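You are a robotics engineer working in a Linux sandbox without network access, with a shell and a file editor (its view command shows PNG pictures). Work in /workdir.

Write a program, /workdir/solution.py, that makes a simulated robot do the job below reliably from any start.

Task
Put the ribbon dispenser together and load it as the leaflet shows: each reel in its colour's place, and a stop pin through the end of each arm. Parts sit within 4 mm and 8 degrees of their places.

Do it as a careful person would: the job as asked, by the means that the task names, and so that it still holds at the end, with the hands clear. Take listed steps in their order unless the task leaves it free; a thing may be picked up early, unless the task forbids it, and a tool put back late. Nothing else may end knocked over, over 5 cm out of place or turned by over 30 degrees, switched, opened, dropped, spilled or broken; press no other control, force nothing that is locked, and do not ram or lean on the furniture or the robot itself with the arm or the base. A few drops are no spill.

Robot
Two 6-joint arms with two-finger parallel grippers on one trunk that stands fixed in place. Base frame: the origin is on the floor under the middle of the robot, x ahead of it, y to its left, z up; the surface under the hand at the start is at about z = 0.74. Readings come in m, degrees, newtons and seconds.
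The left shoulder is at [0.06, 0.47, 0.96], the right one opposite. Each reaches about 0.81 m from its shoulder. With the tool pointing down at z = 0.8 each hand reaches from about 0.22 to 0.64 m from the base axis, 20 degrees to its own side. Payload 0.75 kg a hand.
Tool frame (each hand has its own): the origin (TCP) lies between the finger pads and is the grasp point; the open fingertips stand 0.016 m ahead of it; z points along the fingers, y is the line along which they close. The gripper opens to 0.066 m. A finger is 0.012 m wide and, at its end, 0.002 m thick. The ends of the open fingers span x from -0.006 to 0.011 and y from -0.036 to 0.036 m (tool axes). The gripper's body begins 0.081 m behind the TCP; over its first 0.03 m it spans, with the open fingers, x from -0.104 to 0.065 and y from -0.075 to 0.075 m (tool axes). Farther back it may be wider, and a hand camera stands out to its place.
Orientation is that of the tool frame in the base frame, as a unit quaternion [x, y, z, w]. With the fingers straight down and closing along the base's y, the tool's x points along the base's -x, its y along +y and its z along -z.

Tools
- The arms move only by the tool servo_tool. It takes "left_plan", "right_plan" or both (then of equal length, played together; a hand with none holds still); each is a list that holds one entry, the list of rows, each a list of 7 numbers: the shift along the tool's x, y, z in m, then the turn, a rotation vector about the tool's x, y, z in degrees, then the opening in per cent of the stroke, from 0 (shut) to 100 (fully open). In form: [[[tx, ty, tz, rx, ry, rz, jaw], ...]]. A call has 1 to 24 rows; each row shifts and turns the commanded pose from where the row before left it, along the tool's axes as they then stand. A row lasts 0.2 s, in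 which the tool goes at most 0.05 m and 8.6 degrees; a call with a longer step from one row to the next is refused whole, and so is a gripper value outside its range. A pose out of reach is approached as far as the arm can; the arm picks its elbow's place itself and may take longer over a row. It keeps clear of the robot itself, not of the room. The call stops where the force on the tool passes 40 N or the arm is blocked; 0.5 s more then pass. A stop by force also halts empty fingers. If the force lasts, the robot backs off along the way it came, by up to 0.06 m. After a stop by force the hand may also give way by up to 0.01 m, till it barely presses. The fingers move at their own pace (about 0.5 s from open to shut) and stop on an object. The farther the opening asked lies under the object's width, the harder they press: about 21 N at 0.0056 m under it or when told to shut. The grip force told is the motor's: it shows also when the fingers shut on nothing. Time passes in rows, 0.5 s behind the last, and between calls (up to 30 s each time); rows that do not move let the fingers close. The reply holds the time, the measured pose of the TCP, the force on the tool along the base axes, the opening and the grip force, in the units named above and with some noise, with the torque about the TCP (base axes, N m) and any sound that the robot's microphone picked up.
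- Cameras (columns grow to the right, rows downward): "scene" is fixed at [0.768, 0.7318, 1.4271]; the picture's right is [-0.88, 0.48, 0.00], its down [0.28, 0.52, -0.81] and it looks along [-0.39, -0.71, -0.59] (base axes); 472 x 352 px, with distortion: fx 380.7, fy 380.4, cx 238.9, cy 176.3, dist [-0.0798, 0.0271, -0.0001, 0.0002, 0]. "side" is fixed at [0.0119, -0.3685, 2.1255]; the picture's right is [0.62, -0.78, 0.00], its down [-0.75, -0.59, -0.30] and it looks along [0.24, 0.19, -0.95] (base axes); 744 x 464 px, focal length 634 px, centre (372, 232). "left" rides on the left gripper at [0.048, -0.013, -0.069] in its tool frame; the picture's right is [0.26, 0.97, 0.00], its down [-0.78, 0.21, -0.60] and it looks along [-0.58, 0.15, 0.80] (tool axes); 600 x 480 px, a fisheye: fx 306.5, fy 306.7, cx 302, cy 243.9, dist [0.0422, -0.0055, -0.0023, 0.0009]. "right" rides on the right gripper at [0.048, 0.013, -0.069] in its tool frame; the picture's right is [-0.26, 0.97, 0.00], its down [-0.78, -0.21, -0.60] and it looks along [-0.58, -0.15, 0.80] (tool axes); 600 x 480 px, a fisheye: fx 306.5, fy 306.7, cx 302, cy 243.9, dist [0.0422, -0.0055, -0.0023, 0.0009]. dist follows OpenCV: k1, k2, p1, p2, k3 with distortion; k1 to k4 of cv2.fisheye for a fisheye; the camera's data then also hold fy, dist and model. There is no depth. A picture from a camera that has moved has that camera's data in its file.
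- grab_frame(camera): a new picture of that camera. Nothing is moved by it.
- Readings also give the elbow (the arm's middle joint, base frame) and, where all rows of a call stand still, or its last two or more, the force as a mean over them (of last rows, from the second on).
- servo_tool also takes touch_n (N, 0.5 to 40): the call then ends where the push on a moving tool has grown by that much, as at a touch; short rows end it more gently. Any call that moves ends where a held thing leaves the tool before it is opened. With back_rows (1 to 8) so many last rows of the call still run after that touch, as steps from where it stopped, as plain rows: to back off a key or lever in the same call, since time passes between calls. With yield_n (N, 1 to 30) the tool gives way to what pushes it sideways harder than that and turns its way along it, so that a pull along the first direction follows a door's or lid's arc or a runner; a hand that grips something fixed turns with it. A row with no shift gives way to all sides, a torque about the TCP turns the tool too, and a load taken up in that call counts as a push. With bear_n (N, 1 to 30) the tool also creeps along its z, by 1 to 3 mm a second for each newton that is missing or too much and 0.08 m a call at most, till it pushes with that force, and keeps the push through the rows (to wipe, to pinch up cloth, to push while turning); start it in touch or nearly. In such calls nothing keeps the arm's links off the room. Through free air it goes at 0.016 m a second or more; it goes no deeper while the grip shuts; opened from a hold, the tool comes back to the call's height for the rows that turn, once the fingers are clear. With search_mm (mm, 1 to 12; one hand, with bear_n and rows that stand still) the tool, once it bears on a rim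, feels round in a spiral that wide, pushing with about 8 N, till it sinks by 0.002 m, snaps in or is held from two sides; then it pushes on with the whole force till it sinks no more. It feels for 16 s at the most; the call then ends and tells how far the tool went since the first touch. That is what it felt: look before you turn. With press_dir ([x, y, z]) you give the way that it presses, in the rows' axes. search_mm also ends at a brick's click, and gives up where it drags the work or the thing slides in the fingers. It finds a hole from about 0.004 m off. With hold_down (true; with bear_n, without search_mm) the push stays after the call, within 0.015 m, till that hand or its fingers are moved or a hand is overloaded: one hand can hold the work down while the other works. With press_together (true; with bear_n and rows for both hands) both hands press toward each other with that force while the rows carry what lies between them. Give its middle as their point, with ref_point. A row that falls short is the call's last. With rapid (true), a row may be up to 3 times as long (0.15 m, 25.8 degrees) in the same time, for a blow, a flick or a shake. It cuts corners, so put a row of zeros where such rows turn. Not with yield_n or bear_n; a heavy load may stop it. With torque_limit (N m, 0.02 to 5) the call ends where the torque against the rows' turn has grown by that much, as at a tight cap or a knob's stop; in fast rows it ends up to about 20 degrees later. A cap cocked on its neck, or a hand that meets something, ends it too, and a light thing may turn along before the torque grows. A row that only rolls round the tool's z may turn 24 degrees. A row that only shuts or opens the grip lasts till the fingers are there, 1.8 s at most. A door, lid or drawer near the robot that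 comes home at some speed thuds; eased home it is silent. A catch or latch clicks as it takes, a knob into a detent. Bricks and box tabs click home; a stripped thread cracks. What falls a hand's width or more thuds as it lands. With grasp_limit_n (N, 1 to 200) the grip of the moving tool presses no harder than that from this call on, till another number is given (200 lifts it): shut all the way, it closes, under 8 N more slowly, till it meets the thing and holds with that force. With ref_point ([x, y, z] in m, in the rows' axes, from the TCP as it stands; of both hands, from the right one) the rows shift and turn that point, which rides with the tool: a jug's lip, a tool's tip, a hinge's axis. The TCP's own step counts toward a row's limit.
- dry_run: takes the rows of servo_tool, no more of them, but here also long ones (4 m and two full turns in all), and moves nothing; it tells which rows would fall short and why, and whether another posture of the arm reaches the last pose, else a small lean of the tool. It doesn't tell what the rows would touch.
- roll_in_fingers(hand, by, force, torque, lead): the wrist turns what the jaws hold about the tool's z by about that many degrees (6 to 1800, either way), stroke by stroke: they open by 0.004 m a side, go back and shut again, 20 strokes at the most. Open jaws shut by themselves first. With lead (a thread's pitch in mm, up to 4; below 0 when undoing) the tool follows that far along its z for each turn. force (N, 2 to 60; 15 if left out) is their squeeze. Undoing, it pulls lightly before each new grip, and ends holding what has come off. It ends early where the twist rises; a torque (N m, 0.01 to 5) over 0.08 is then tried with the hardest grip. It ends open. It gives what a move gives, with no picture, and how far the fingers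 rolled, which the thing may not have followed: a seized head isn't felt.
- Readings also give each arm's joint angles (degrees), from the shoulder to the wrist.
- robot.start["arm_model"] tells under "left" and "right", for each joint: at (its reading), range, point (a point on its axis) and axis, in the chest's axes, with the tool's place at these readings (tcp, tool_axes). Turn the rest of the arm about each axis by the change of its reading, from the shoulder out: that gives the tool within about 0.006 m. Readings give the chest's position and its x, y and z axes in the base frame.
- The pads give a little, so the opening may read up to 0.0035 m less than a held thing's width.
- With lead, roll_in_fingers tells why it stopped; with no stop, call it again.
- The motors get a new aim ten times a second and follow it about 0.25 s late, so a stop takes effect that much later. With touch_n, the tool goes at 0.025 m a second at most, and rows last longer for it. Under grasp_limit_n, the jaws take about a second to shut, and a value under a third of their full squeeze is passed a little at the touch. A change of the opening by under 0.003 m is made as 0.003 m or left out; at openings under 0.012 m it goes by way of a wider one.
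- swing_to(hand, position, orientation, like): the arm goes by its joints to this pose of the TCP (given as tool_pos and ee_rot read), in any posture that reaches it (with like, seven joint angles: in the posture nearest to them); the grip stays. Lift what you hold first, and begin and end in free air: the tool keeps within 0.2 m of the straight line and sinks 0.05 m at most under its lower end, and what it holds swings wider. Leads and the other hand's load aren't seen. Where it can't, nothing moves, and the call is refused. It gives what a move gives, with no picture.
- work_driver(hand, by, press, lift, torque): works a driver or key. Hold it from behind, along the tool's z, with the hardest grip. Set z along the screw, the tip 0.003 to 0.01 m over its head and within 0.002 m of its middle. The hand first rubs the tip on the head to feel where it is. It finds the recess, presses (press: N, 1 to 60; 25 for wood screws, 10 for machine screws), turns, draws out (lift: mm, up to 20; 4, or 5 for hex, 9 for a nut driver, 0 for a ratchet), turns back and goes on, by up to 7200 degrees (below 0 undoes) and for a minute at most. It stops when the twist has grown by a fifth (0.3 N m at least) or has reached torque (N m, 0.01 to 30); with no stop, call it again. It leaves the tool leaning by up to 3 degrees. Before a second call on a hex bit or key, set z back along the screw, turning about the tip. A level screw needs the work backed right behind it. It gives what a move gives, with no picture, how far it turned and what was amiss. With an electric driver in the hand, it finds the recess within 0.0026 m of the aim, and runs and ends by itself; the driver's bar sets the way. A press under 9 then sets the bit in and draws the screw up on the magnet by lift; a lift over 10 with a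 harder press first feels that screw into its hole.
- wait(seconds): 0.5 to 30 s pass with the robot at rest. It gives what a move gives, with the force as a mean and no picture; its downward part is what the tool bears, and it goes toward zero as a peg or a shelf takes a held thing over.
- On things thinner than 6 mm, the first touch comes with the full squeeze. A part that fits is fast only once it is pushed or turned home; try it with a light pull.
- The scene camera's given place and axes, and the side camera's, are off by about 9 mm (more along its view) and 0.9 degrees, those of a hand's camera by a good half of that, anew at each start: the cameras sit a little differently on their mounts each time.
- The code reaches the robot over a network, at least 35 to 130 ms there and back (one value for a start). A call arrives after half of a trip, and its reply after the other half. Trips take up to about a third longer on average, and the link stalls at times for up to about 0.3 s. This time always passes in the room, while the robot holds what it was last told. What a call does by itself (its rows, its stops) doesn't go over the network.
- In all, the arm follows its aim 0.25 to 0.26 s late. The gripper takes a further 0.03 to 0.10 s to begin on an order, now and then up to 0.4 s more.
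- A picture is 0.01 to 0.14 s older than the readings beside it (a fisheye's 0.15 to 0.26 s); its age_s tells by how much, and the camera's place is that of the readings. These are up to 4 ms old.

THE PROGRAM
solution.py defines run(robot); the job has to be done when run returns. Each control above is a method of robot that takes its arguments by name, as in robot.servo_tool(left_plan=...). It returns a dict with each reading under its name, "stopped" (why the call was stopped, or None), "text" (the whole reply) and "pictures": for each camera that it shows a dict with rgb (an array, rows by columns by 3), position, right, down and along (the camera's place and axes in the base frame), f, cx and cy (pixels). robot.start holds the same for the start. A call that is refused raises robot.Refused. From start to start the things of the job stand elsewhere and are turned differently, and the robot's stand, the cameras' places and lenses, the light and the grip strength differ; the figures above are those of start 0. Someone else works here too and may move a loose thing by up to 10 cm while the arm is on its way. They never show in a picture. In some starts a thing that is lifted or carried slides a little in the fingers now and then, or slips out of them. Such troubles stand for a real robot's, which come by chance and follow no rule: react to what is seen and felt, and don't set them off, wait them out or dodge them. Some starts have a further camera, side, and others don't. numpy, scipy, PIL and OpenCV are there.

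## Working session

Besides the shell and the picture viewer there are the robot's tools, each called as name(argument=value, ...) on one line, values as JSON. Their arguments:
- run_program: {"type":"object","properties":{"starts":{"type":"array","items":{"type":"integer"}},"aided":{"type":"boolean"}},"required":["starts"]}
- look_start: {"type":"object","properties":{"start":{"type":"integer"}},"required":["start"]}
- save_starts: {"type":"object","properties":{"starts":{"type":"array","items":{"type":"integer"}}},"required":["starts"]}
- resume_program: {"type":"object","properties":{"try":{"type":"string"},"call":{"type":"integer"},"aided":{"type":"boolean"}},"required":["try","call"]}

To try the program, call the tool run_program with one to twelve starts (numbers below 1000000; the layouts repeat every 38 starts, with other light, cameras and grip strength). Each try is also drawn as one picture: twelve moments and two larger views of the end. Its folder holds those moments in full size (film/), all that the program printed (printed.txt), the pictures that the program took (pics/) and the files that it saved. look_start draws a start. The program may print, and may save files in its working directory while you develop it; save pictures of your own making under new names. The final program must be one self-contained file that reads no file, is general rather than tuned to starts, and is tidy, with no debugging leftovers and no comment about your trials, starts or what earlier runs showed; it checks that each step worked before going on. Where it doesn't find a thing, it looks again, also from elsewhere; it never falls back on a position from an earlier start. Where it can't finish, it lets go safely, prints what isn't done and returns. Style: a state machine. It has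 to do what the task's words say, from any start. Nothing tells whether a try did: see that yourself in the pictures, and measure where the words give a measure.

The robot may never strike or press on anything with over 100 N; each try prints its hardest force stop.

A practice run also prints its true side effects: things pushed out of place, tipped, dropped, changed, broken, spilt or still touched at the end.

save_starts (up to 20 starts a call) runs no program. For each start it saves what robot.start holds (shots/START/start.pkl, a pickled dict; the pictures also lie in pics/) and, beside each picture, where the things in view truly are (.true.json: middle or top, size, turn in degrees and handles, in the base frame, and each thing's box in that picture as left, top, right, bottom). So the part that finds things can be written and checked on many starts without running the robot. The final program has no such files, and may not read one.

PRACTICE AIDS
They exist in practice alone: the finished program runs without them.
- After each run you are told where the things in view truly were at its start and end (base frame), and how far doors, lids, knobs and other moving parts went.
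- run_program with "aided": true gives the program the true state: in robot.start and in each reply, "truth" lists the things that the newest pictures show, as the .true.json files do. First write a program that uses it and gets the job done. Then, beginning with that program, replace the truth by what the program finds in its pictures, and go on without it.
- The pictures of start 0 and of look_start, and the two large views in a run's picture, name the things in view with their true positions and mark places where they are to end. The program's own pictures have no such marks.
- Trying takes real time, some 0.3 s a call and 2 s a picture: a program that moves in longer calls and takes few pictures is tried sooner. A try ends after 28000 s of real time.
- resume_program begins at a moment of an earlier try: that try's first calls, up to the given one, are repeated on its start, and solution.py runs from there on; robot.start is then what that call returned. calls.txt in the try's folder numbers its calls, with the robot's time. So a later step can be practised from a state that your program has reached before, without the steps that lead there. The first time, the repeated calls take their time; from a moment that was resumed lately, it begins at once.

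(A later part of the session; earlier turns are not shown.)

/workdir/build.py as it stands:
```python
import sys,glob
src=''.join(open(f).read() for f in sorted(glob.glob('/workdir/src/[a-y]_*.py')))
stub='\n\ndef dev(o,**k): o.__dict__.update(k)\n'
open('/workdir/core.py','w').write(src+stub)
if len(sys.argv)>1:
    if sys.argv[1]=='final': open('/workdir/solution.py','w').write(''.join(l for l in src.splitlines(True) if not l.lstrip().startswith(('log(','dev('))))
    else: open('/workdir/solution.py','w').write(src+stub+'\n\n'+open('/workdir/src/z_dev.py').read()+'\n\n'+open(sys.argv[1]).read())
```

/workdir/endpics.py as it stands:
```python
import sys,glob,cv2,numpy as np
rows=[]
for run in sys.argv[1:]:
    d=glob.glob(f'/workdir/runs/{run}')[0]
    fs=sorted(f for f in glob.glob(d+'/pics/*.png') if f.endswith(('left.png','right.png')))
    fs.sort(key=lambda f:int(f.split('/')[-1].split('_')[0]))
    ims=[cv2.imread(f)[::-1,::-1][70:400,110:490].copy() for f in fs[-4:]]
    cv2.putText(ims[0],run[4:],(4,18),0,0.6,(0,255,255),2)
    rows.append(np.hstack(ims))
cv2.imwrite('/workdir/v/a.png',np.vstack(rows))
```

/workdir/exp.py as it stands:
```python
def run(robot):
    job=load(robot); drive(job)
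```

run_program(starts=[3000,3001,3002,3003,3004,3005,3006,3007,3008,3009,3010,3011])

```text
start 3000: the program ran to its end; ended at 1126 s after 710 calls; force stops 0; side effects: none; picture: runs/080_start3000/film.png
truly, at the start (base frame, m): dispenser foot middle [0.49, 0.068, 0.754], turned 47.0 degrees; dispenser upright middle [0.554, 0.381, 0.81], turned -87.0 degrees; ribbon reel middle [0.439, 0.46, 0.77], turned -87.0 degrees; ribbon reel middle [0.347, -0.356, 0.77], turned -90.0 degrees; ribbon reel middle [0.361, 0.369, 0.77], turned -87.0 degrees; ribbon reel middle [0.431, -0.356, 0.77], turned -90.0 degrees; ribbon reel middle [0.366, 0.284, 0.77], turned -87.0 degrees; ribbon reel middle [0.348, -0.184, 0.77], turned -90.0 degrees; ribbon reel middle [0.355, 0.455, 0.77], turned -87.0 degrees; ribbon reel middle [0.45, 0.289, 0.77], turned -87.0 degrees; ribbon reel middle [0.321, -0.27, 0.77], turned -48.0 degrees; ribbon reel middle [0.432, -0.184, 0.77], turned -90.0 degrees; stop pin middle [0.571, -0.196, 0.761], turned -90.0 degrees; stop pin middle [0.57, -0.246, 0.761], turned -90.0 degrees; stop pin middle [0.57, -0.296, 0.761], turned -90.0 degrees; reel and pin board middle [0.465, -0.27, 0.749], turned -90.0 degrees
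truly, at the end (base frame, m): dispenser foot middle [0.406, -0.005, 0.754], turned 86.0 degrees; dispenser upright middle [0.406, -0.005, 0.814], turned -94.0 degrees; ribbon reel middle [0.358, 0.02, 0.81], turned 176.0 degrees; ribbon reel middle [0.36, 0.045, 0.81], turned -4.0 degrees; ribbon reel middle [0.361, 0.07, 0.81], turned 176.0 degrees; ribbon reel middle [0.355, -0.023, 0.81], turned -4.0 degrees; ribbon reel middle [0.353, -0.048, 0.81], turned 177.0 degrees; ribbon reel middle [0.351, -0.073, 0.81], turned -4.0 degrees; ribbon reel middle [0.458, 0.013, 0.855], turned 176.0 degrees; ribbon reel middle [0.46, 0.038, 0.855], turned 176.0 degrees; ribbon reel middle [0.455, -0.03, 0.855], turned -4.0 degrees; ribbon reel middle [0.453, -0.055, 0.855], turned -4.0 degrees; stop pin middle [0.362, 0.092, 0.819], turned 4.0 degrees; stop pin middle [0.46, 0.059, 0.864], turned 20.0 degrees; reel board middle [0.478, 0.377, 0.749], turned -87.0 degrees; reel and pin board middle [0.465, -0.27, 0.749], turned -90.0 degrees
The dispenser is built and loaded.

start 3001: the program ran to its end; ended at 1120 s after 687 calls; force stops 0; side effects: none; picture: runs/080_start3001/film.png
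truly, at the start (base frame, m): dispenser foot middle [0.494, -0.002, 0.754], turned 68.0 degrees; dispenser upright middle [0.551, 0.352, 0.81], turned -91.0 degrees; ribbon reel middle [0.442, 0.44, 0.77], turned -91.0 degrees; ribbon reel middle [0.357, -0.371, 0.77], turned -90.0 degrees; ribbon reel middle [0.33, 0.356, 0.77], turned 88.0 degrees; ribbon reel middle [0.441, -0.371, 0.77], turned -90.0 degrees; ribbon reel middle [0.355, 0.269, 0.77], turned -91.0 degrees; ribbon reel middle [0.357, -0.199, 0.77], turned -90.0 degrees; ribbon reel middle [0.358, 0.441, 0.77], turned -91.0 degrees; ribbon reel middle [0.439, 0.268, 0.77], turned -91.0 degrees; ribbon reel middle [0.357, -0.285, 0.77], turned -90.0 degrees; ribbon reel middle [0.441, -0.199, 0.77], turned -90.0 degrees; stop pin middle [0.58, -0.21, 0.761], turned -90.0 degrees; stop pin middle [0.58, -0.26, 0.761], turned -90.0 degrees; stop pin middle [0.58, -0.31, 0.761], turned -90.0 degrees; stop pin middle [0.58, -0.36, 0.761], turned -90.0 degrees
truly, at the end (base frame, m): dispenser foot middle [0.407, -0.012, 0.754], turned 88.0 degrees; dispenser upright middle [0.407, -0.012, 0.814], turned -92.0 degrees; ribbon reel middle [0.358, 0.011, 0.81], turned 178.0 degrees; ribbon reel middle [0.359, 0.036, 0.81], turned -2.0 degrees; ribbon reel middle [0.36, 0.061, 0.81], turned -2.0 degrees; ribbon reel middle [0.356, -0.032, 0.81], turned -2.0 degrees; ribbon reel middle [0.355, -0.057, 0.81], turned -2.0 degrees; ribbon reel middle [0.354, -0.082, 0.81], turned -2.0 degrees; ribbon reel middle [0.458, 0.007, 0.855], turned 178.0 degrees; ribbon reel middle [0.459, 0.032, 0.855], turned 178.0 degrees; ribbon reel middle [0.457, -0.036, 0.855], turned -2.0 degrees; ribbon reel middle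 [0.455, -0.062, 0.855], turned -2.0 degrees; stop pin middle [0.461, 0.053, 0.864], turned 8.0 degrees; stop pin middle [0.455, -0.082, 0.864], turned -51.0 degrees; stop pin middle [0.361, 0.083, 0.819], turned 18.0 degrees; stop pin middle [0.353, -0.103, 0.819], turned 23.0 degrees
In the state take_reel: the purple does not show where it should be.
The dispenser is built and loaded.

start 3002: the program ran to its end; ended at 1227 s after 757 calls; force stops 0; side effects: none; picture: runs/080_start3002/film.png
truly, at the start (base frame, m): dispenser foot middle [0.445, 0.018, 0.754], turned 83.0 degrees; dispenser upright middle [0.49, 0.341, 0.81], turned -87.0 degrees; ribbon reel middle [0.376, 0.421, 0.77], turned -87.0 degrees; ribbon reel middle [0.302, -0.364, 0.77], turned -89.0 degrees; ribbon reel middle [0.281, 0.34, 0.77], turned -28.0 degrees; ribbon reel middle [0.385, -0.362, 0.77], turned -89.0 degrees; ribbon reel middle [0.301, 0.245, 0.77], turned -87.0 degrees; ribbon reel middle [0.297, -0.192, 0.77], turned -89.0 degrees; ribbon reel middle [0.292, 0.417, 0.77], turned -87.0 degrees; ribbon reel middle [0.385, 0.249, 0.77], turned -87.0 degrees; ribbon reel middle [0.342, -0.278, 0.77], turned -95.0 degrees; ribbon reel middle [0.381, -0.19, 0.77], turned -89.0 degrees; stop pin middle [0.52, -0.197, 0.761], turned -89.0 degrees; stop pin middle [0.522, -0.247, 0.761], turned -89.0 degrees; stop pin middle [0.523, -0.297, 0.761], turned -89.0 degrees; stop pin middle [0.524, -0.347, 0.761], turned -89.0 degrees
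truly, at the end (base frame, m): dispenser foot middle [0.35, 0.008, 0.754], turned 89.0 degrees; dispenser upright middle [0.35, 0.008, 0.814], turned -91.0 degrees; ribbon reel middle [0.3, 0.03, 0.81], turned 179.0 degrees; ribbon reel middle [0.3, 0.055, 0.81], turned -1.0 degrees; ribbon reel middle [0.301, 0.08, 0.81], turned -1.0 degrees; ribbon reel middle [0.3, -0.014, 0.81], turned -1.0 degrees; ribbon reel middle [0.3, -0.039, 0.81], turned 180.0 degrees; ribbon reel middle [0.299, -0.064, 0.81], turned 0.0 degrees; ribbon reel middle [0.4, 0.029, 0.855], turned 179.0 degrees; ribbon reel middle [0.401, 0.054, 0.855], turned 179.0 degrees; ribbon reel middle [0.4, -0.014, 0.855], turned -1.0 degrees; ribbon reel middle [0.399, -0.039, 0.855], turned -1.0 degrees; stop pin middle [0.299, -0.085, 0.819], turned -69.0 degrees; stop pin middle [0.301, 0.101, 0.819], turned -70.0 degrees; stop pin middle [0.399, -0.06, 0.864], turned 21.0 degrees; stop pin middle [0.4, 0.075, 0.864], turned 33.0 degrees
The dispenser is built and loaded.

start 3003: the program ran to its end; ended at 1128 s after 709 calls; force stops 0; side effects: none; picture: runs/080_start3003/film.png
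truly, at the start (base frame, m): dispenser foot middle [0.46, 0.015, 0.754], turned -108.0 degrees; dispenser upright middle [0.509, 0.349, 0.81], turned -95.0 degrees; ribbon reel middle [0.407, 0.444, 0.77], turned -95.0 degrees; ribbon reel middle [0.3, -0.364, 0.77], turned -92.0 degrees; ribbon reel middle [0.344, 0.372, 0.77], turned 47.0 degrees; ribbon reel middle [0.384, -0.366, 0.77], turned -92.0 degrees; ribbon reel middle [0.308, 0.28, 0.77], turned -95.0 degrees; ribbon reel middle [0.305, -0.192, 0.77], turned -92.0 degrees; ribbon reel middle [0.323, 0.451, 0.77], turned -95.0 degrees; ribbon reel middle [0.392, 0.273, 0.77], turned -95.0 degrees; ribbon reel middle [0.348, -0.281, 0.77], turned -135.0 degrees; ribbon reel middle [0.389, -0.194, 0.77], turned -92.0 degrees; stop pin middle [0.528, -0.209, 0.761], turned -92.0 degrees; stop pin middle [0.526, -0.259, 0.761], turned -92.0 degrees; stop pin middle [0.525, -0.309, 0.761], turned -92.0 degrees; stop pin middle [0.524, -0.359, 0.761], turned -92.0 degrees
truly, at the end (base frame, m): dispenser foot middle [0.356, 0.006, 0.754], turned -92.0 degrees; dispenser upright middle [0.356, 0.006, 0.814], turned -92.0 degrees; ribbon reel middle [0.307, 0.03, 0.81], turned 178.0 degrees; ribbon reel middle [0.308, 0.055, 0.81], turned -2.0 degrees; ribbon reel middle [0.309, 0.079, 0.81], turned -2.0 degrees; ribbon reel middle [0.305, -0.014, 0.81], turned -2.0 degrees; ribbon reel middle [0.304, -0.039, 0.81], turned 179.0 degrees; ribbon reel middle [0.303, -0.064, 0.81], turned -2.0 degrees; ribbon reel middle [0.407, 0.026, 0.855], turned 178.0 degrees; ribbon reel middle [0.408, 0.051, 0.855], turned 178.0 degrees; ribbon reel middle [0.405, -0.018, 0.855], turned -2.0 degrees; ribbon reel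 middle [0.404, -0.043, 0.855], turned -2.0 degrees; stop pin middle [0.309, 0.101, 0.819], turned 7.0 degrees; stop pin middle [0.302, -0.085, 0.819], turned -65.0 degrees; stop pin middle [0.409, 0.072, 0.864], turned -62.0 degrees; reel board middle [0.433, 0.355, 0.749], turned -95.0 degrees
The dispenser is built and loaded.

start 3004: the program ran to its end; ended at 1089 s after 673 calls; force stops 0; side effects: none; picture: runs/080_start3004/film.png
truly, at the start (base frame, m): dispenser foot middle [0.453, -0.035, 0.754], turned 10.0 degrees; dispenser upright middle [0.622, 0.309, 0.806], turned -24.0 degrees; ribbon reel middle [0.403, 0.434, 0.77], turned -88.0 degrees; ribbon reel middle [0.307, -0.371, 0.77], turned -90.0 degrees; ribbon reel middle [0.298, 0.359, 0.77], turned -87.0 degrees; ribbon reel middle [0.391, -0.371, 0.77], turned -90.0 degrees; ribbon reel middle [0.324, 0.26, 0.77], turned -88.0 degrees; ribbon reel middle [0.307, -0.199, 0.77], turned -90.0 degrees; ribbon reel middle [0.319, 0.431, 0.77], turned -88.0 degrees; ribbon reel middle [0.408, 0.262, 0.77], turned -88.0 degrees; ribbon reel middle [0.411, -0.28, 0.77], turned -41.0 degrees; ribbon reel middle [0.391, -0.199, 0.77], turned -90.0 degrees; stop pin middle [0.53, -0.21, 0.761], turned -90.0 degrees; stop pin middle [0.53, -0.26, 0.761], turned -90.0 degrees; stop pin middle [0.53, -0.31, 0.761], turned -90.0 degrees; stop pin middle [0.53, -0.36, 0.761], turned -90.0 degrees
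truly, at the end (base frame, m): dispenser foot middle [0.364, 0.001, 0.754], turned 88.0 degrees; dispenser upright middle [0.364, 0.001, 0.814], turned -92.0 degrees; ribbon reel middle [0.315, 0.024, 0.81], turned 178.0 degrees; ribbon reel middle [0.316, 0.049, 0.81], turned -2.0 degrees; ribbon reel middle [0.316, 0.075, 0.81], turned 178.0 degrees; ribbon reel middle [0.313, -0.019, 0.81], turned -2.0 degrees; ribbon reel middle [0.312, -0.044, 0.81], turned -2.0 degrees; ribbon reel middle [0.311, -0.069, 0.81], turned -2.0 degrees; ribbon reel middle [0.414, 0.021, 0.855], turned 178.0 degrees; ribbon reel middle [0.415, 0.046, 0.855], turned 178.0 degrees; ribbon reel middle [0.413, -0.022, 0.855], turned -2.0 degrees; ribbon reel middle [0.412, -0.047, 0.855], turned -2.0 degrees; stop pin middle [0.311, -0.09, 0.819], turned 7.0 degrees; stop pin middle [0.417, 0.067, 0.864], turned 18.0 degrees; stop pin middle [0.317, 0.096, 0.819], turned 38.0 degrees; reel board middle [0.44, 0.349, 0.749], turned -88.0 degrees
The dispenser is built and loaded.

start 3005: the program ran to its end; ended at 1205 s after 745 calls; force stops 0; side effects: none; picture: runs/080_start3005/film.png
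truly, at the start (base frame, m): dispenser foot middle [0.454, 0.007, 0.754], turned -118.0 degrees; dispenser upright middle [0.502, 0.342, 0.81], turned -90.0 degrees; ribbon reel middle [0.392, 0.428, 0.77], turned -90.0 degrees; ribbon reel middle [0.307, -0.371, 0.77], turned -90.0 degrees; ribbon reel middle [0.344, 0.348, 0.77], turned -140.0 degrees; ribbon reel middle [0.391, -0.371, 0.771], turned -90.0 degrees; ribbon reel middle [0.308, 0.256, 0.77], turned -90.0 degrees; ribbon reel middle [0.307, -0.199, 0.77], turned -90.0 degrees; ribbon reel middle [0.308, 0.428, 0.77], turned -90.0 degrees; ribbon reel middle [0.392, 0.256, 0.77], turned -90.0 degrees; ribbon reel middle [0.331, -0.283, 0.77], turned -29.0 degrees; ribbon reel middle [0.391, -0.199, 0.77], turned -90.0 degrees; stop pin middle [0.53, -0.21, 0.761], turned -90.0 degrees; stop pin middle [0.53, -0.26, 0.761], turned -90.0 degrees; stop pin middle [0.53, -0.31, 0.761], turned -90.0 degrees; stop pin middle [0.53, -0.36, 0.761], turned -90.0 degrees
truly, at the end (base frame, m): dispenser foot middle [0.359, 0.009, 0.754], turned -93.0 degrees; dispenser upright middle [0.359, 0.009, 0.814], turned -93.0 degrees; ribbon reel middle [0.311, 0.034, 0.81], turned 177.0 degrees; ribbon reel middle [0.312, 0.059, 0.81], turned 177.0 degrees; ribbon reel middle [0.314, 0.084, 0.81], turned 177.0 degrees; ribbon reel middle [0.308, -0.009, 0.81], turned -3.0 degrees; ribbon reel middle [0.306, -0.034, 0.81], turned 177.0 degrees; ribbon reel middle [0.305, -0.06, 0.81], turned -3.0 degrees; ribbon reel middle [0.41, 0.028, 0.855], turned 177.0 degrees; ribbon reel middle [0.412, 0.053, 0.855], turned 177.0 degrees; ribbon reel middle [0.408, -0.016, 0.855], turned -3.0 degrees; ribbon reel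 middle [0.406, -0.041, 0.855], turned -3.0 degrees; stop pin middle [0.413, 0.074, 0.864], turned 7.0 degrees; stop pin middle [0.303, -0.081, 0.819], turned 17.0 degrees; stop pin middle [0.315, 0.105, 0.819], turned 25.0 degrees; reel board middle [0.426, 0.342, 0.749], turned -90.0 degrees
In the state take_reel: the pink does not show where it should be.
The dispenser is built and loaded.

start 3006: the program ran to its end; ended at 1849 s after 1313 calls; force stops 0; side effects: none; picture: runs/080_start3006/film.png
truly, at the start (base frame, m): dispenser foot middle [0.489, -0.058, 0.754], turned -10.0 degrees; dispenser upright middle [0.541, 0.263, 0.81], turned -87.0 degrees; ribbon reel middle [0.426, 0.344, 0.77], turned -87.0 degrees; ribbon reel middle [0.364, -0.463, 0.77], turned -91.0 degrees; ribbon reel middle [0.347, 0.253, 0.77], turned -87.0 degrees; ribbon reel middle [0.448, -0.464, 0.77], turned -91.0 degrees; ribbon reel middle [0.351, 0.167, 0.77], turned -87.0 degrees; ribbon reel middle [0.368, -0.291, 0.77], turned -91.0 degrees; ribbon reel middle [0.342, 0.339, 0.77], turned -87.0 degrees; ribbon reel middle [0.435, 0.172, 0.77], turned -87.0 degrees; ribbon reel middle [0.422, -0.377, 0.77], turned 64.0 degrees; ribbon reel middle [0.452, -0.292, 0.77], turned -91.0 degrees; stop pin middle [0.591, -0.307, 0.761], turned -91.0 degrees; stop pin middle [0.59, -0.357, 0.761], turned -91.0 degrees; stop pin middle [0.589, -0.407, 0.761], turned -91.0 degrees; stop pin middle [0.587, -0.456, 0.761], turned -91.0 degrees
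truly, at the end (base frame, m): dispenser foot middle [0.405, -0.011, 0.754], turned -90.0 degrees; dispenser upright middle [0.405, -0.011, 0.814], turned -90.0 degrees; ribbon reel middle [0.355, 0.011, 0.81], turned 180.0 degrees; ribbon reel middle [0.355, 0.036, 0.81], turned 0.0 degrees; ribbon reel middle [0.355, 0.061, 0.81], turned 180.0 degrees; ribbon reel middle [0.354, -0.032, 0.81], turned 0.0 degrees; ribbon reel middle [0.355, -0.058, 0.81], turned 180.0 degrees; ribbon reel middle [0.354, -0.083, 0.81], turned 0.0 degrees; ribbon reel middle [0.455, 0.011, 0.855], turned 180.0 degrees; ribbon reel middle [0.455, 0.036, 0.855], turned 180.0 degrees; ribbon reel middle [0.455, -0.033, 0.855], turned 180.0 degrees; ribbon reel middle [0.455, -0.058, 0.855], turned 180.0 degrees; stop pin middle [0.454, 0.057, 0.864], turned -46.0 degrees; stop pin middle [0.355, 0.082, 0.819], turned -42.0 degrees; reel and pin board middle [0.483, -0.38, 0.749], turned -91.0 degrees; reel board middle [0.465, 0.259, 0.749], turned -87.0 degrees
In the state fit_pin: the first pin has stuck.
In the state fit_pin: the first pin does not go into its hole.
In the state fit_pin: the first pin does not go into its hole.
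In the state fit_pin: the first pin has stuck.
The dispenser is built and loaded.

start 3007: the program ran to its end; ended at 1098 s after 684 calls; force stops 0; side effects: none; picture: runs/080_start3007/film.png
truly, at the start (base frame, m): dispenser foot middle [0.457, 0.02, 0.754], turned -118.0 degrees; dispenser upright middle [0.615, 0.333, 0.806], turned -159.0 degrees; ribbon reel middle [0.379, 0.459, 0.77], turned -85.0 degrees; ribbon reel middle [0.321, -0.381, 0.77], turned -87.0 degrees; ribbon reel middle [0.303, 0.366, 0.77], turned -85.0 degrees; ribbon reel middle [0.405, -0.376, 0.77], turned -87.0 degrees; ribbon reel middle [0.31, 0.281, 0.77], turned -85.0 degrees; ribbon reel middle [0.311, -0.21, 0.77], turned -87.0 degrees; ribbon reel middle [0.295, 0.452, 0.77], turned -85.0 degrees; ribbon reel middle [0.393, 0.288, 0.77], turned -85.0 degrees; ribbon reel middle [0.316, -0.296, 0.77], turned -87.0 degrees; ribbon reel middle [0.395, -0.205, 0.77], turned -87.0 degrees; stop pin middle [0.535, -0.208, 0.761], turned -87.0 degrees; stop pin middle [0.538, -0.257, 0.761], turned -87.0 degrees; stop pin middle [0.54, -0.307, 0.761], turned -87.0 degrees; stop pin middle [0.543, -0.357, 0.761], turned -87.0 degrees
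truly, at the end (base frame, m): dispenser foot middle [0.354, 0.001, 0.754], turned -89.0 degrees; dispenser upright middle [0.355, 0.001, 0.814], turned -89.0 degrees; ribbon reel middle [0.304, 0.022, 0.81], turned -179.0 degrees; ribbon reel middle [0.304, 0.047, 0.81], turned 1.0 degrees; ribbon reel middle [0.303, 0.072, 0.81], turned -179.0 degrees; ribbon reel middle [0.305, -0.021, 0.81], turned 1.0 degrees; ribbon reel middle [0.306, -0.047, 0.81], turned -178.0 degrees; ribbon reel middle [0.306, -0.072, 0.81], turned 2.0 degrees; ribbon reel middle [0.404, 0.024, 0.855], turned -179.0 degrees; ribbon reel middle [0.403, 0.049, 0.855], turned -179.0 degrees; ribbon reel middle [0.405, -0.019, 0.855], turned 1.0 degrees; ribbon reel middle [0.406, -0.044, 0.855], turned 1.0 degrees; stop pin middle [0.406, -0.065, 0.864], turned 6.0 degrees; stop pin middle [0.307, -0.093, 0.819], turned 15.0 degrees; stop pin middle [0.302, 0.093, 0.819], turned 27.0 degrees; stop pin middle [0.403, 0.07, 0.864], turned 34.0 degrees
The dispenser is built and loaded.

start 3008: the program ran to its end; ended at 1199 s after 744 calls; force stops 0; side effects: none; picture: runs/080_start3008/film.png
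truly, at the start (base frame, m): dispenser foot middle [0.557, 0.0, 0.754], turned -171.0 degrees; dispenser upright middle [0.507, 0.28, 0.81], turned -90.0 degrees; ribbon reel middle [0.397, 0.365, 0.77], turned -90.0 degrees; ribbon reel middle [0.324, -0.471, 0.77], turned -88.0 degrees; ribbon reel middle [0.313, 0.279, 0.77], turned -90.0 degrees; ribbon reel middle [0.408, -0.468, 0.77], turned -88.0 degrees; ribbon reel middle [0.313, 0.193, 0.77], turned -90.0 degrees; ribbon reel middle [0.319, -0.299, 0.77], turned -88.0 degrees; ribbon reel middle [0.313, 0.365, 0.77], turned -90.0 degrees; ribbon reel middle [0.397, 0.193, 0.77], turned -90.0 degrees; ribbon reel middle [0.377, -0.391, 0.77], turned -23.0 degrees; ribbon reel middle [0.403, -0.296, 0.77], turned -88.0 degrees; stop pin middle [0.542, -0.303, 0.761], turned -88.0 degrees; stop pin middle [0.544, -0.353, 0.761], turned -88.0 degrees; stop pin middle [0.545, -0.403, 0.761], turned -88.0 degrees; stop pin middle [0.547, -0.453, 0.761], turned -88.0 degrees
truly, at the end (base frame, m): dispenser foot middle [0.355, 0.003, 0.754], turned -91.0 degrees; dispenser upright middle [0.355, 0.003, 0.814], turned -91.0 degrees; ribbon reel middle [0.305, 0.025, 0.81], turned 179.0 degrees; ribbon reel middle [0.305, 0.05, 0.81], turned 178.0 degrees; ribbon reel middle [0.306, 0.075, 0.81], turned 179.0 degrees; ribbon reel middle [0.305, -0.018, 0.81], turned -1.0 degrees; ribbon reel middle [0.304, -0.044, 0.81], turned 179.0 degrees; ribbon reel middle [0.304, -0.069, 0.81], turned -1.0 degrees; ribbon reel middle [0.405, 0.024, 0.855], turned 179.0 degrees; ribbon reel middle [0.406, 0.049, 0.855], turned 179.0 degrees; ribbon reel middle [0.405, -0.02, 0.855], turned -1.0 degrees; ribbon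 reel middle [0.405, -0.045, 0.855], turned -1.0 degrees; stop pin middle [0.306, 0.097, 0.819], turned 23.0 degrees; stop pin middle [0.405, 0.07, 0.864], turned 32.0 degrees; stop pin middle [0.304, -0.09, 0.819], turned -49.0 degrees; reel and pin board middle [0.439, -0.382, 0.749], turned -88.0 degrees
The dispenser is built and loaded.

start 3009: the program ran to its end; ended at 1101 s after 679 calls; force stops 0; side effects: none; picture: runs/080_start3009/film.png
truly, at the start (base frame, m): dispenser foot middle [0.457, 0.042, 0.754], turned -167.0 degrees; dispenser upright middle [0.493, 0.36, 0.81], turned -91.0 degrees; ribbon reel middle [0.385, 0.448, 0.77], turned -91.0 degrees; ribbon reel middle [0.299, -0.33, 0.77], turned -97.0 degrees; ribbon reel middle [0.299, 0.364, 0.77], turned -91.0 degrees; ribbon reel middle [0.382, -0.34, 0.77], turned -97.0 degrees; ribbon reel middle [0.297, 0.278, 0.77], turned -91.0 degrees; ribbon reel middle [0.321, -0.159, 0.77], turned -97.0 degrees; ribbon reel middle [0.301, 0.45, 0.77], turned -91.0 degrees; ribbon reel middle [0.381, 0.276, 0.77], turned -91.0 degrees; ribbon reel middle [0.402, -0.265, 0.77], turned -150.0 degrees; ribbon reel middle [0.404, -0.17, 0.77], turned -97.0 degrees; stop pin middle [0.541, -0.198, 0.761], turned -97.0 degrees; stop pin middle [0.534, -0.248, 0.761], turned -97.0 degrees; stop pin middle [0.528, -0.298, 0.761], turned -97.0 degrees; stop pin middle [0.522, -0.347, 0.761], turned -97.0 degrees
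truly, at the end (base frame, m): dispenser foot middle [0.351, 0.011, 0.754], turned -88.0 degrees; dispenser upright middle [0.351, 0.011, 0.814], turned -88.0 degrees; ribbon reel middle [0.301, 0.031, 0.81], turned -178.0 degrees; ribbon reel middle [0.3, 0.056, 0.81], turned 2.0 degrees; ribbon reel middle [0.299, 0.082, 0.81], turned -178.0 degrees; ribbon reel middle [0.302, -0.012, 0.81], turned 2.0 degrees; ribbon reel middle [0.303, -0.037, 0.81], turned -177.0 degrees; ribbon reel middle [0.304, -0.062, 0.81], turned 2.0 degrees; ribbon reel middle [0.401, 0.035, 0.855], turned -179.0 degrees; ribbon reel middle [0.4, 0.06, 0.855], turned -178.0 degrees; ribbon reel middle [0.402, -0.009, 0.855], turned -178.0 degrees; ribbon reel middle [0.403, -0.034, 0.855], turned 2.0 degrees; stop pin middle [0.298, 0.103, 0.819], turned -7.0 degrees; stop pin middle [0.404, -0.055, 0.864], turned 5.0 degrees; stop pin middle [0.304, -0.084, 0.819], turned 14.0 degrees; stop pin middle [0.4, 0.08, 0.864], turned 25.0 degrees
The dispenser is built and loaded.

start 3010: the program ran to its end; ended at 1233 s after 761 calls; force stops 0; side effects: none; picture: runs/080_start3010/film.png
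truly, at the start (base frame, m): dispenser foot middle [0.566, -0.017, 0.754], turned -85.0 degrees; dispenser upright middle [0.695, 0.274, 0.806], turned 156.0 degrees; ribbon reel middle [0.51, 0.396, 0.77], turned -99.0 degrees; ribbon reel middle [0.408, -0.406, 0.77], turned -93.0 degrees; ribbon reel middle [0.457, 0.318, 0.77], turned 43.0 degrees; ribbon reel middle [0.492, -0.41, 0.771], turned -93.0 degrees; ribbon reel middle [0.4, 0.239, 0.77], turned -99.0 degrees; ribbon reel middle [0.416, -0.234, 0.77], turned -93.0 degrees; ribbon reel middle [0.427, 0.409, 0.77], turned -99.0 degrees; ribbon reel middle [0.483, 0.226, 0.77], turned -99.0 degrees; ribbon reel middle [0.481, -0.315, 0.77], turned -142.0 degrees; ribbon reel middle [0.5, -0.238, 0.77], turned -93.0 degrees; stop pin middle [0.638, -0.255, 0.761], turned -93.0 degrees; stop pin middle [0.636, -0.305, 0.761], turned -93.0 degrees; stop pin middle [0.634, -0.355, 0.761], turned -93.0 degrees; stop pin middle [0.631, -0.405, 0.761], turned -93.0 degrees
truly, at the end (base frame, m): dispenser foot middle [0.459, -0.022, 0.754], turned -89.0 degrees; dispenser upright middle [0.46, -0.023, 0.814], turned -89.0 degrees; ribbon reel middle [0.409, -0.002, 0.81], turned -179.0 degrees; ribbon reel middle [0.409, 0.023, 0.81], turned -179.0 degrees; ribbon reel middle [0.408, 0.048, 0.81], turned 1.0 degrees; ribbon reel middle [0.41, -0.045, 0.81], turned 1.0 degrees; ribbon reel middle [0.411, -0.07, 0.81], turned 1.0 degrees; ribbon reel middle [0.411, -0.096, 0.81], turned 1.0 degrees; ribbon reel middle [0.509, 0.0, 0.855], turned -179.0 degrees; ribbon reel middle [0.508, 0.026, 0.855], turned -179.0 degrees; ribbon reel middle [0.51, -0.043, 0.855], turned 2.0 degrees; ribbon reel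 middle [0.511, -0.068, 0.855], turned 1.0 degrees; stop pin middle [0.407, 0.07, 0.819], turned 20.0 degrees; stop pin middle [0.508, 0.046, 0.864], turned 26.0 degrees; reel and pin board middle [0.529, -0.325, 0.749], turned -93.0 degrees; reel board middle [0.53, 0.305, 0.749], turned -99.0 degrees
The dispenser is built and loaded.

start 3011: the program ran to its end; ended at 1226 s after 724 calls; force stops 0; side effects: none; picture: runs/080_start3011/film.png
truly, at the start (base frame, m): dispenser foot middle [0.439, 0.035, 0.754], turned 161.0 degrees; dispenser upright middle [0.489, 0.306, 0.81], turned -87.0 degrees; ribbon reel middle [0.375, 0.386, 0.77], turned -87.0 degrees; ribbon reel middle [0.307, -0.421, 0.77], turned -90.0 degrees; ribbon reel middle [0.325, 0.295, 0.77], turned 159.0 degrees; ribbon reel middle [0.391, -0.421, 0.77], turned -90.0 degrees; ribbon reel middle [0.299, 0.211, 0.77], turned -87.0 degrees; ribbon reel middle [0.307, -0.249, 0.77], turned -90.0 degrees; ribbon reel middle [0.291, 0.382, 0.77], turned -87.0 degrees; ribbon reel middle [0.383, 0.215, 0.77], turned -87.0 degrees; ribbon reel middle [0.355, -0.334, 0.77], turned -55.0 degrees; ribbon reel middle [0.391, -0.249, 0.77], turned -90.0 degrees; stop pin middle [0.53, -0.26, 0.761], turned -90.0 degrees; stop pin middle [0.53, -0.31, 0.761], turned -90.0 degrees; stop pin middle [0.53, -0.36, 0.761], turned -90.0 degrees; stop pin middle [0.53, -0.41, 0.761], turned -90.0 degrees
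truly, at the end (base frame, m): dispenser foot middle [0.35, 0.004, 0.754], turned 87.0 degrees; dispenser upright middle [0.35, 0.004, 0.814], turned -93.0 degrees; ribbon reel middle [0.301, 0.028, 0.81], turned 177.0 degrees; ribbon reel middle [0.303, 0.053, 0.81], turned -3.0 degrees; ribbon reel middle [0.304, 0.078, 0.81], turned 177.0 degrees; ribbon reel middle [0.3, -0.016, 0.81], turned -3.0 degrees; ribbon reel middle [0.298, -0.041, 0.81], turned -2.0 degrees; ribbon reel middle [0.297, -0.066, 0.81], turned -2.0 degrees; ribbon reel middle [0.401, 0.023, 0.855], turned 177.0 degrees; ribbon reel middle [0.402, 0.048, 0.855], turned 177.0 degrees; ribbon reel middle [0.399, -0.02, 0.855], turned -3.0 degrees; ribbon reel middle [0.398, -0.046, 0.855], turned -3.0 degrees; stop pin middle [0.403, 0.069, 0.864], turned -61.0 degrees; stop pin middle [0.296, -0.087, 0.819], turned -63.0 degrees; stop pin middle [0.305, 0.099, 0.819], turned -65.0 degrees; stop pin middle [0.397, -0.066, 0.864], turned 25.0 degrees
In the state seat_upright: the upright has slipped out of the fingers.
In the state take_reel: the yellow does not show where it should be.
The dispenser is built and loaded.
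```

```bash
cd /workdir && python3 endpics.py 080_start3000 080_start3003 080_start3004 080_start3005 && cp v/a.png v/b.png && python3 endpics.py 080_start3006 080_start3008 080_start3010 080_start3011 && cat runs/080_start3006/printed.txt runs/080_start3011/printed.txt
```

```text
In the state fit_pin: the first pin has stuck.
In the state fit_pin: the first pin does not go into its hole.
In the state fit_pin: the first pin does not go into its hole.
In the state fit_pin: the first pin has stuck.
The dispenser is built and loaded.
In the state seat_upright: the upright has slipped out of the fingers.
In the state take_reel: the yellow does not show where it should be.
The dispenser is built and loaded.
```

View /workdir/v/b.png

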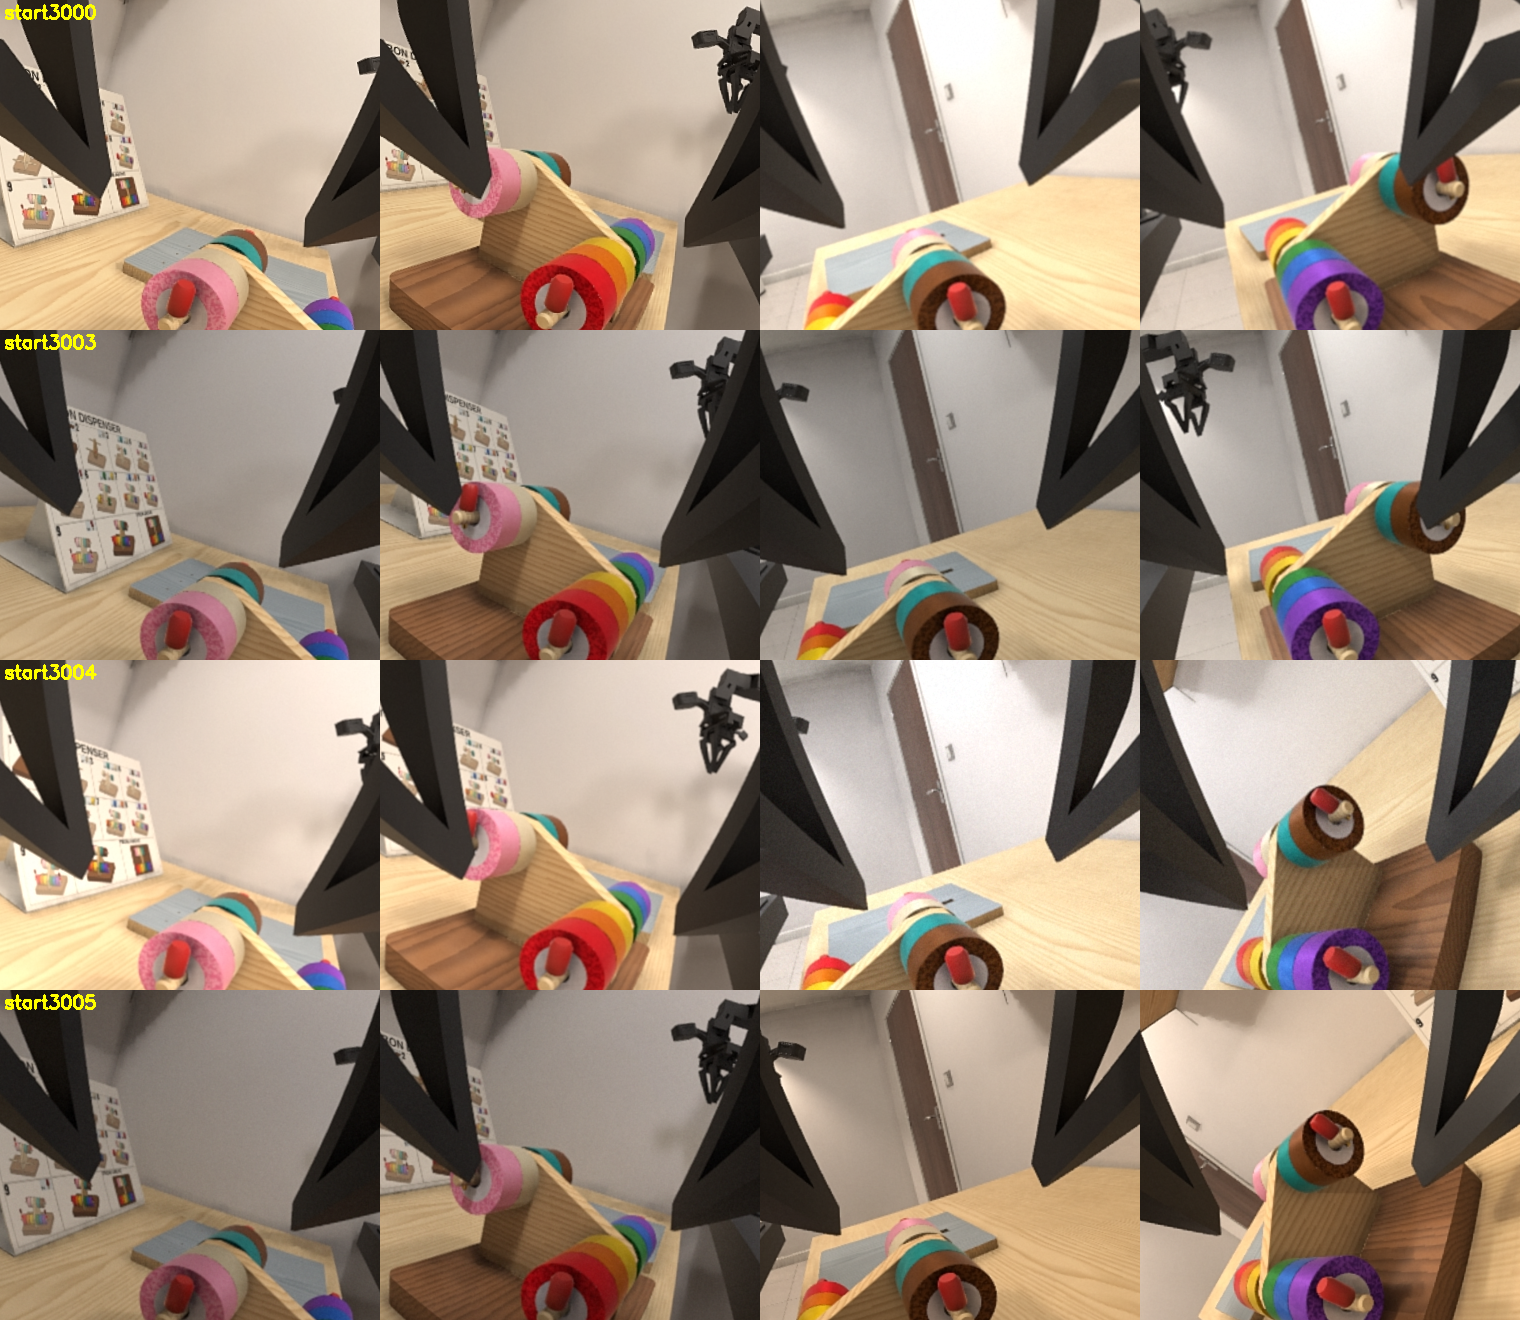

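View /workdir/v/a.png

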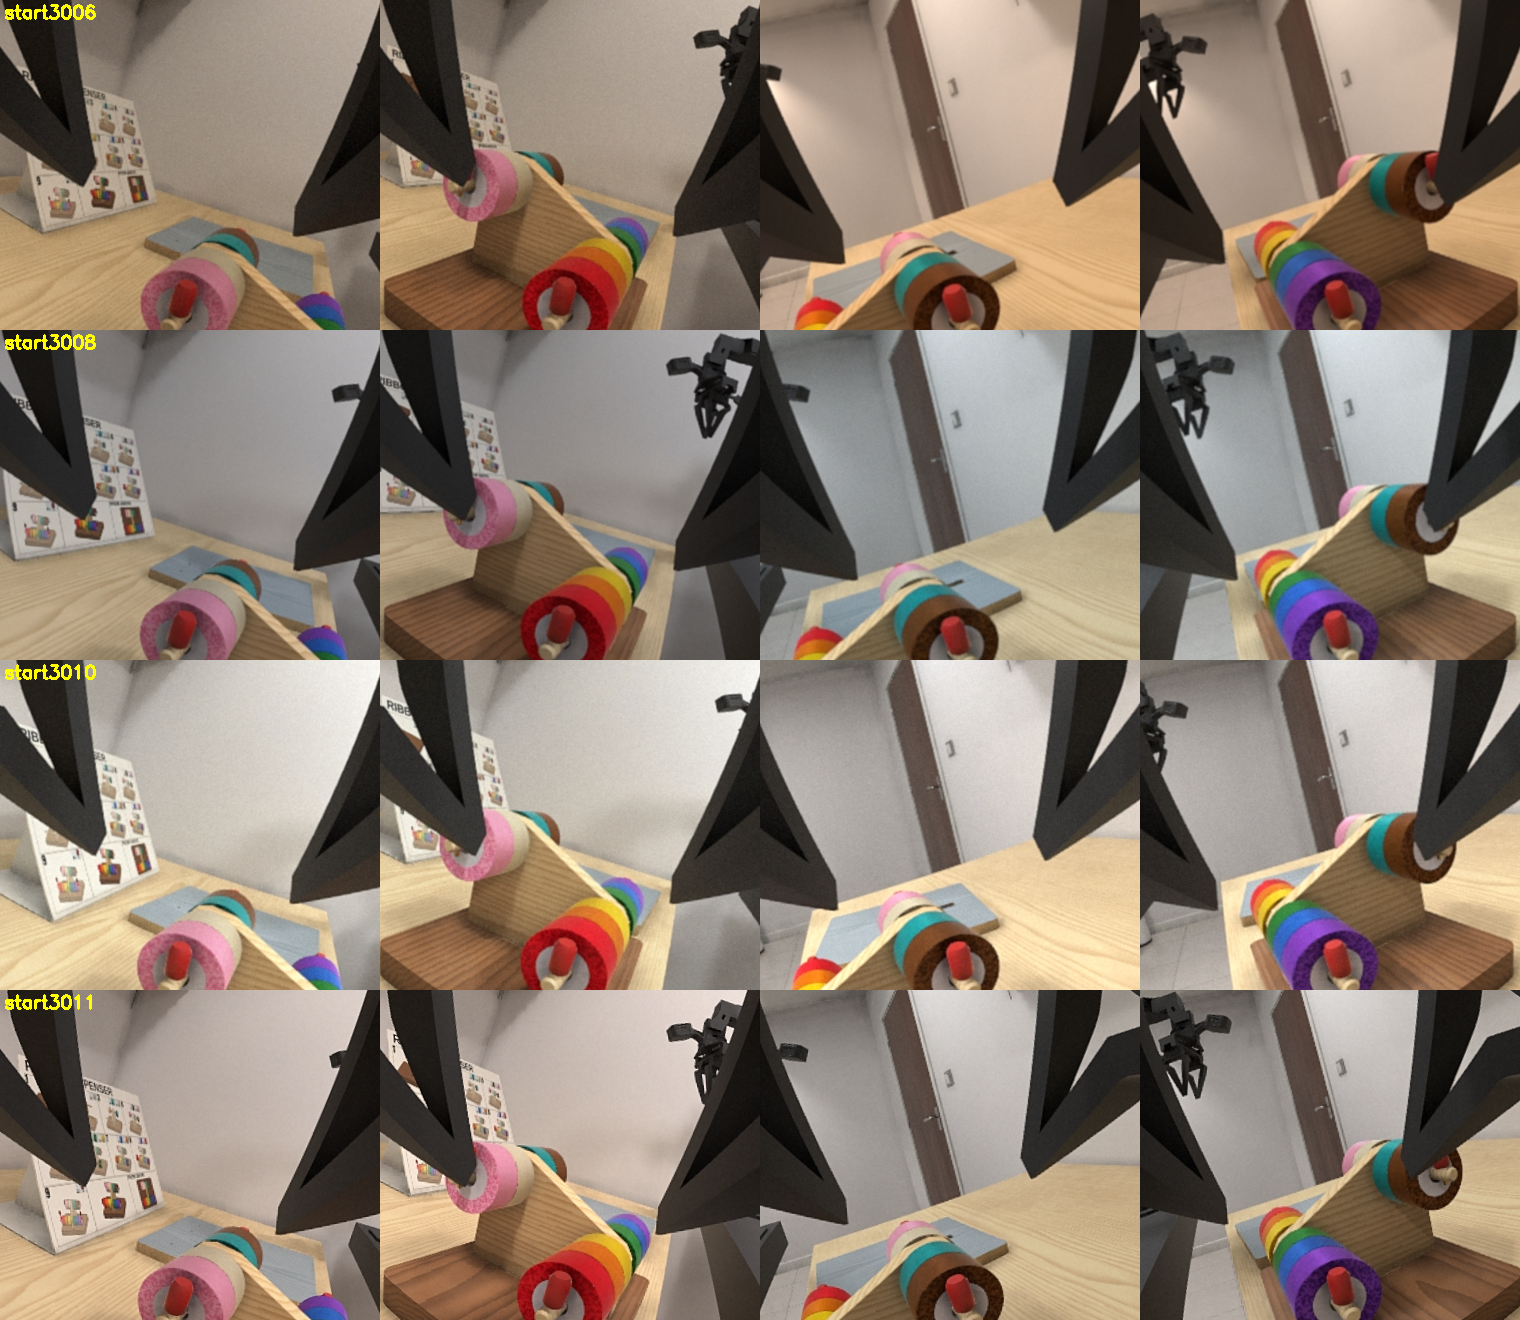

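```bash
cd /workdir && cp solution.py /tmp/final_080.py && head -3 runs/080_start3011/calls.txt | cut -c1-200; sed -n 60,125p runs/080_start3011/calls.txt | cut -c1-110; ls runs/080_start3011/pics | sed -n 1,45p | tr '\n' ' '
```

```text
1 0.8 s swing_to
2 4.0 s servo_tool
3 4.8 s swing_to
60 123.9 s wait
61 124.1 s grab_frame
62 128.3 s servo_tool
63 129.5 s wait
64 129.8 s grab_frame
65 140.4 s servo_tool
66 141.5 s wait
67 141.6 s grab_frame
68 143.8 s servo_tool
69 144.9 s wait
70 145.1 s grab_frame
71 146.9 s servo_tool
72 148.8 s servo_tool
73 149.9 s wait
74 150.1 s grab_frame
75 154.3 s servo_tool
76 155.5 s wait
77 155.6 s grab_frame
78 157.4 s servo_tool
79 163.5 s servo_tool
80 166.6 s servo_tool
81 169.1 s servo_tool
82 170.3 s wait
83 170.4 s grab_frame
84 172.2 s servo_tool
85 173.9 s servo_tool
86 175.5 s servo_tool
87 176.7 s wait
88 176.8 s grab_frame
89 179.9 s servo_tool
90 181.5 s servo_tool
91 182.7 s wait
92 182.8 s grab_frame
93 186.3 s servo_tool
94 187.4 s wait
95 187.6 s grab_frame
96 190.2 s servo_tool
97 191.3 s wait
98 191.5 s grab_frame
99 193.9 s servo_tool
100 195.1 s wait
101 195.2 s grab_frame
102 197.4 s servo_tool
103 198.5 s wait
104 198.7 s grab_frame
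105 200.7 s servo_tool
106 201.7 s servo_tool
107 204.4 s servo_tool
108 205.6 s wait
109 205.7 s grab_frame
110 211.8 s servo_tool
111 214.8 s servo_tool
112 220.0 s servo_tool
113 221.1 s wait
114 221.3 s grab_frame
115 222.7 s servo_tool
116 224.3 s servo_tool
117 225.5 s servo_tool
118 227.1 s servo_tool
119 229.1 s servo_tool
120 230.2 s wait
121 230.4 s grab_frame
122 236.2 s servo_tool
123 237.3 s wait
124 237.5 s grab_frame
125 239.8 s servo_tool
000_left.json 000_left.png 000_right.json 000_right.png 000_scene.json 000_scene.png 000_side.json 000_side.png 007_left.json 007_left.png 011_left.json 011_left.png 015_left.json 015_left.png 019_left.json 019_left.png 026_right.json 026_right.png 029_right.json 029_right.png 033_right.json 033_right.png 037_right.json 037_right.png 044_left.json 044_left.png 055_left.json 055_left.png 059_left.json 059_left.png 062_left.json 062_left.png 067_left.json 067_left.png 073_left.json 073_left.png 077_left.json 077_left.png 081_left.json 081_left.png 085_left.json 085_left.png 088_left.json 088_left.png 093_left.json 
```

```bash
cd /workdir && cat > raw.py <<'EOF'
import sys,glob,cv2,numpy as np
run,lo,hi=sys.argv[1],int(sys.argv[2]),int(sys.argv[3]); step=int(sys.argv[4]) if len(sys.argv)>4 else 1
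fs=sorted((f for f in glob.glob(f'/workdir/runs/{run}/pics/*.png') if f.endswith(('left.png','right.png'))),key=lambda f:int(f.split('/')[-1].split('_')[0]))
fs=[f for f in fs if lo<=int(f.split('/')[-1].split('_')[0])<=hi][::step][:20]
ims=[]
for f in fs:
    im=cv2.resize(cv2.imread(f)[::-1,::-1],None,fx=0.5,fy=0.5,interpolation=cv2.INTER_AREA); cv2.putText(im,f.split('/')[-1][:-4],(4,16),0,0.5,(0,255,255),2); ims.append(im)
while len(ims)%5: ims.append(0*ims[0])
cv2.imwrite('/workdir/v/a.png',np.vstack([np.hstack(ims[i:i+5]) for i in range(0,len(ims),5)]))
EOF
python3 raw.py 080_start3011 55 125
```

```text
(no output)
```

View /workdir/v/a.png

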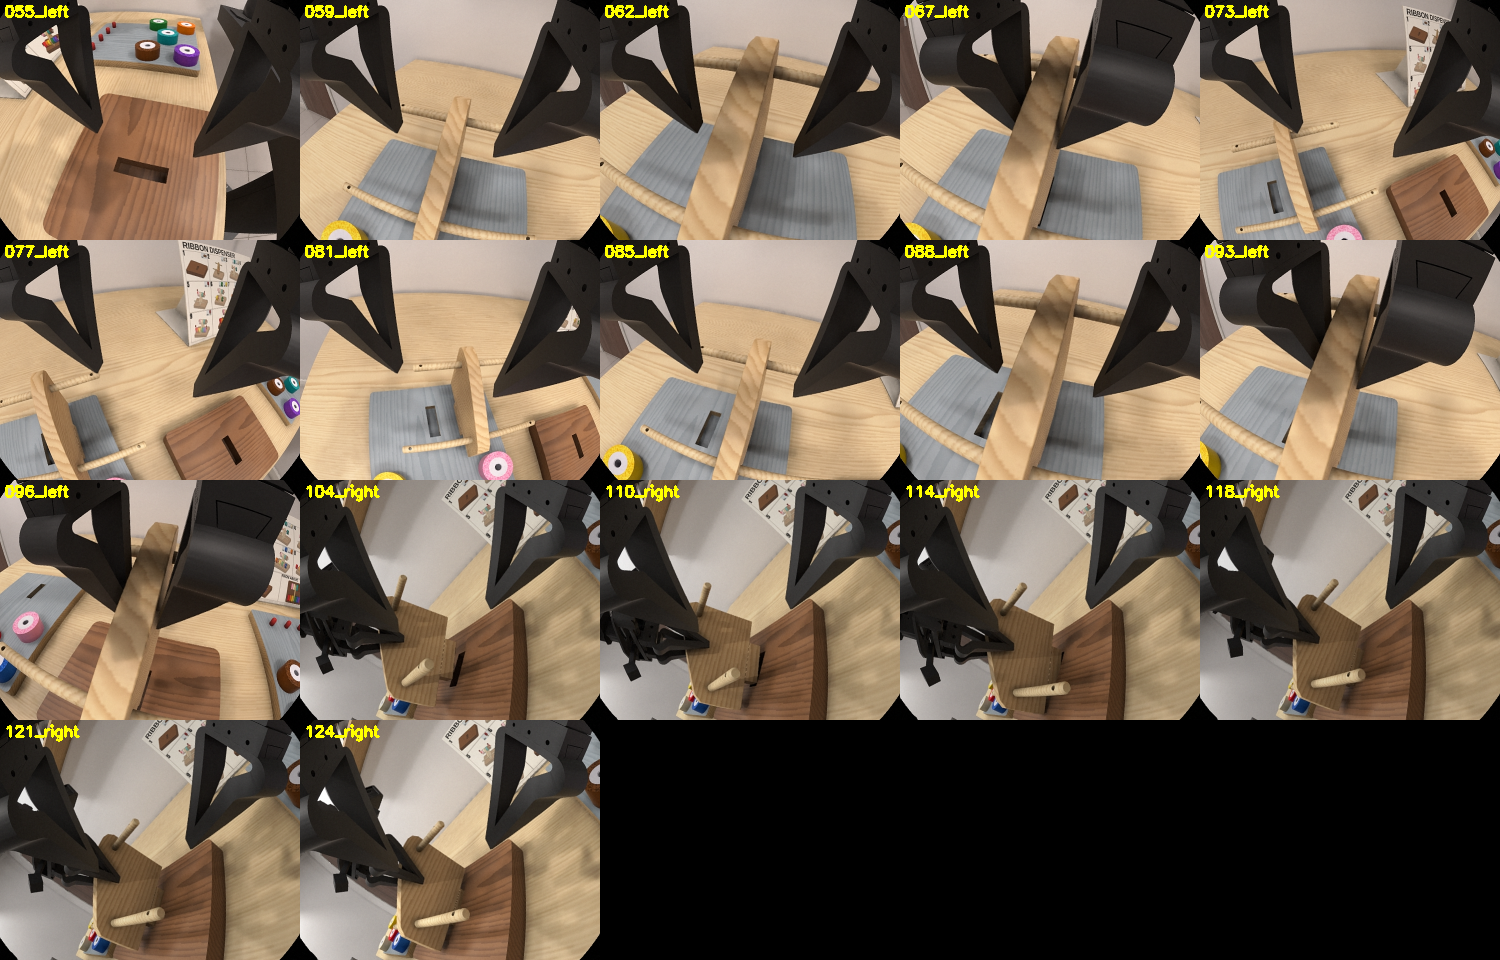

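```bash
cd /workdir && python3 build.py exp.py && python3 -c "import solution" && echo ok
```

```text
ok
```

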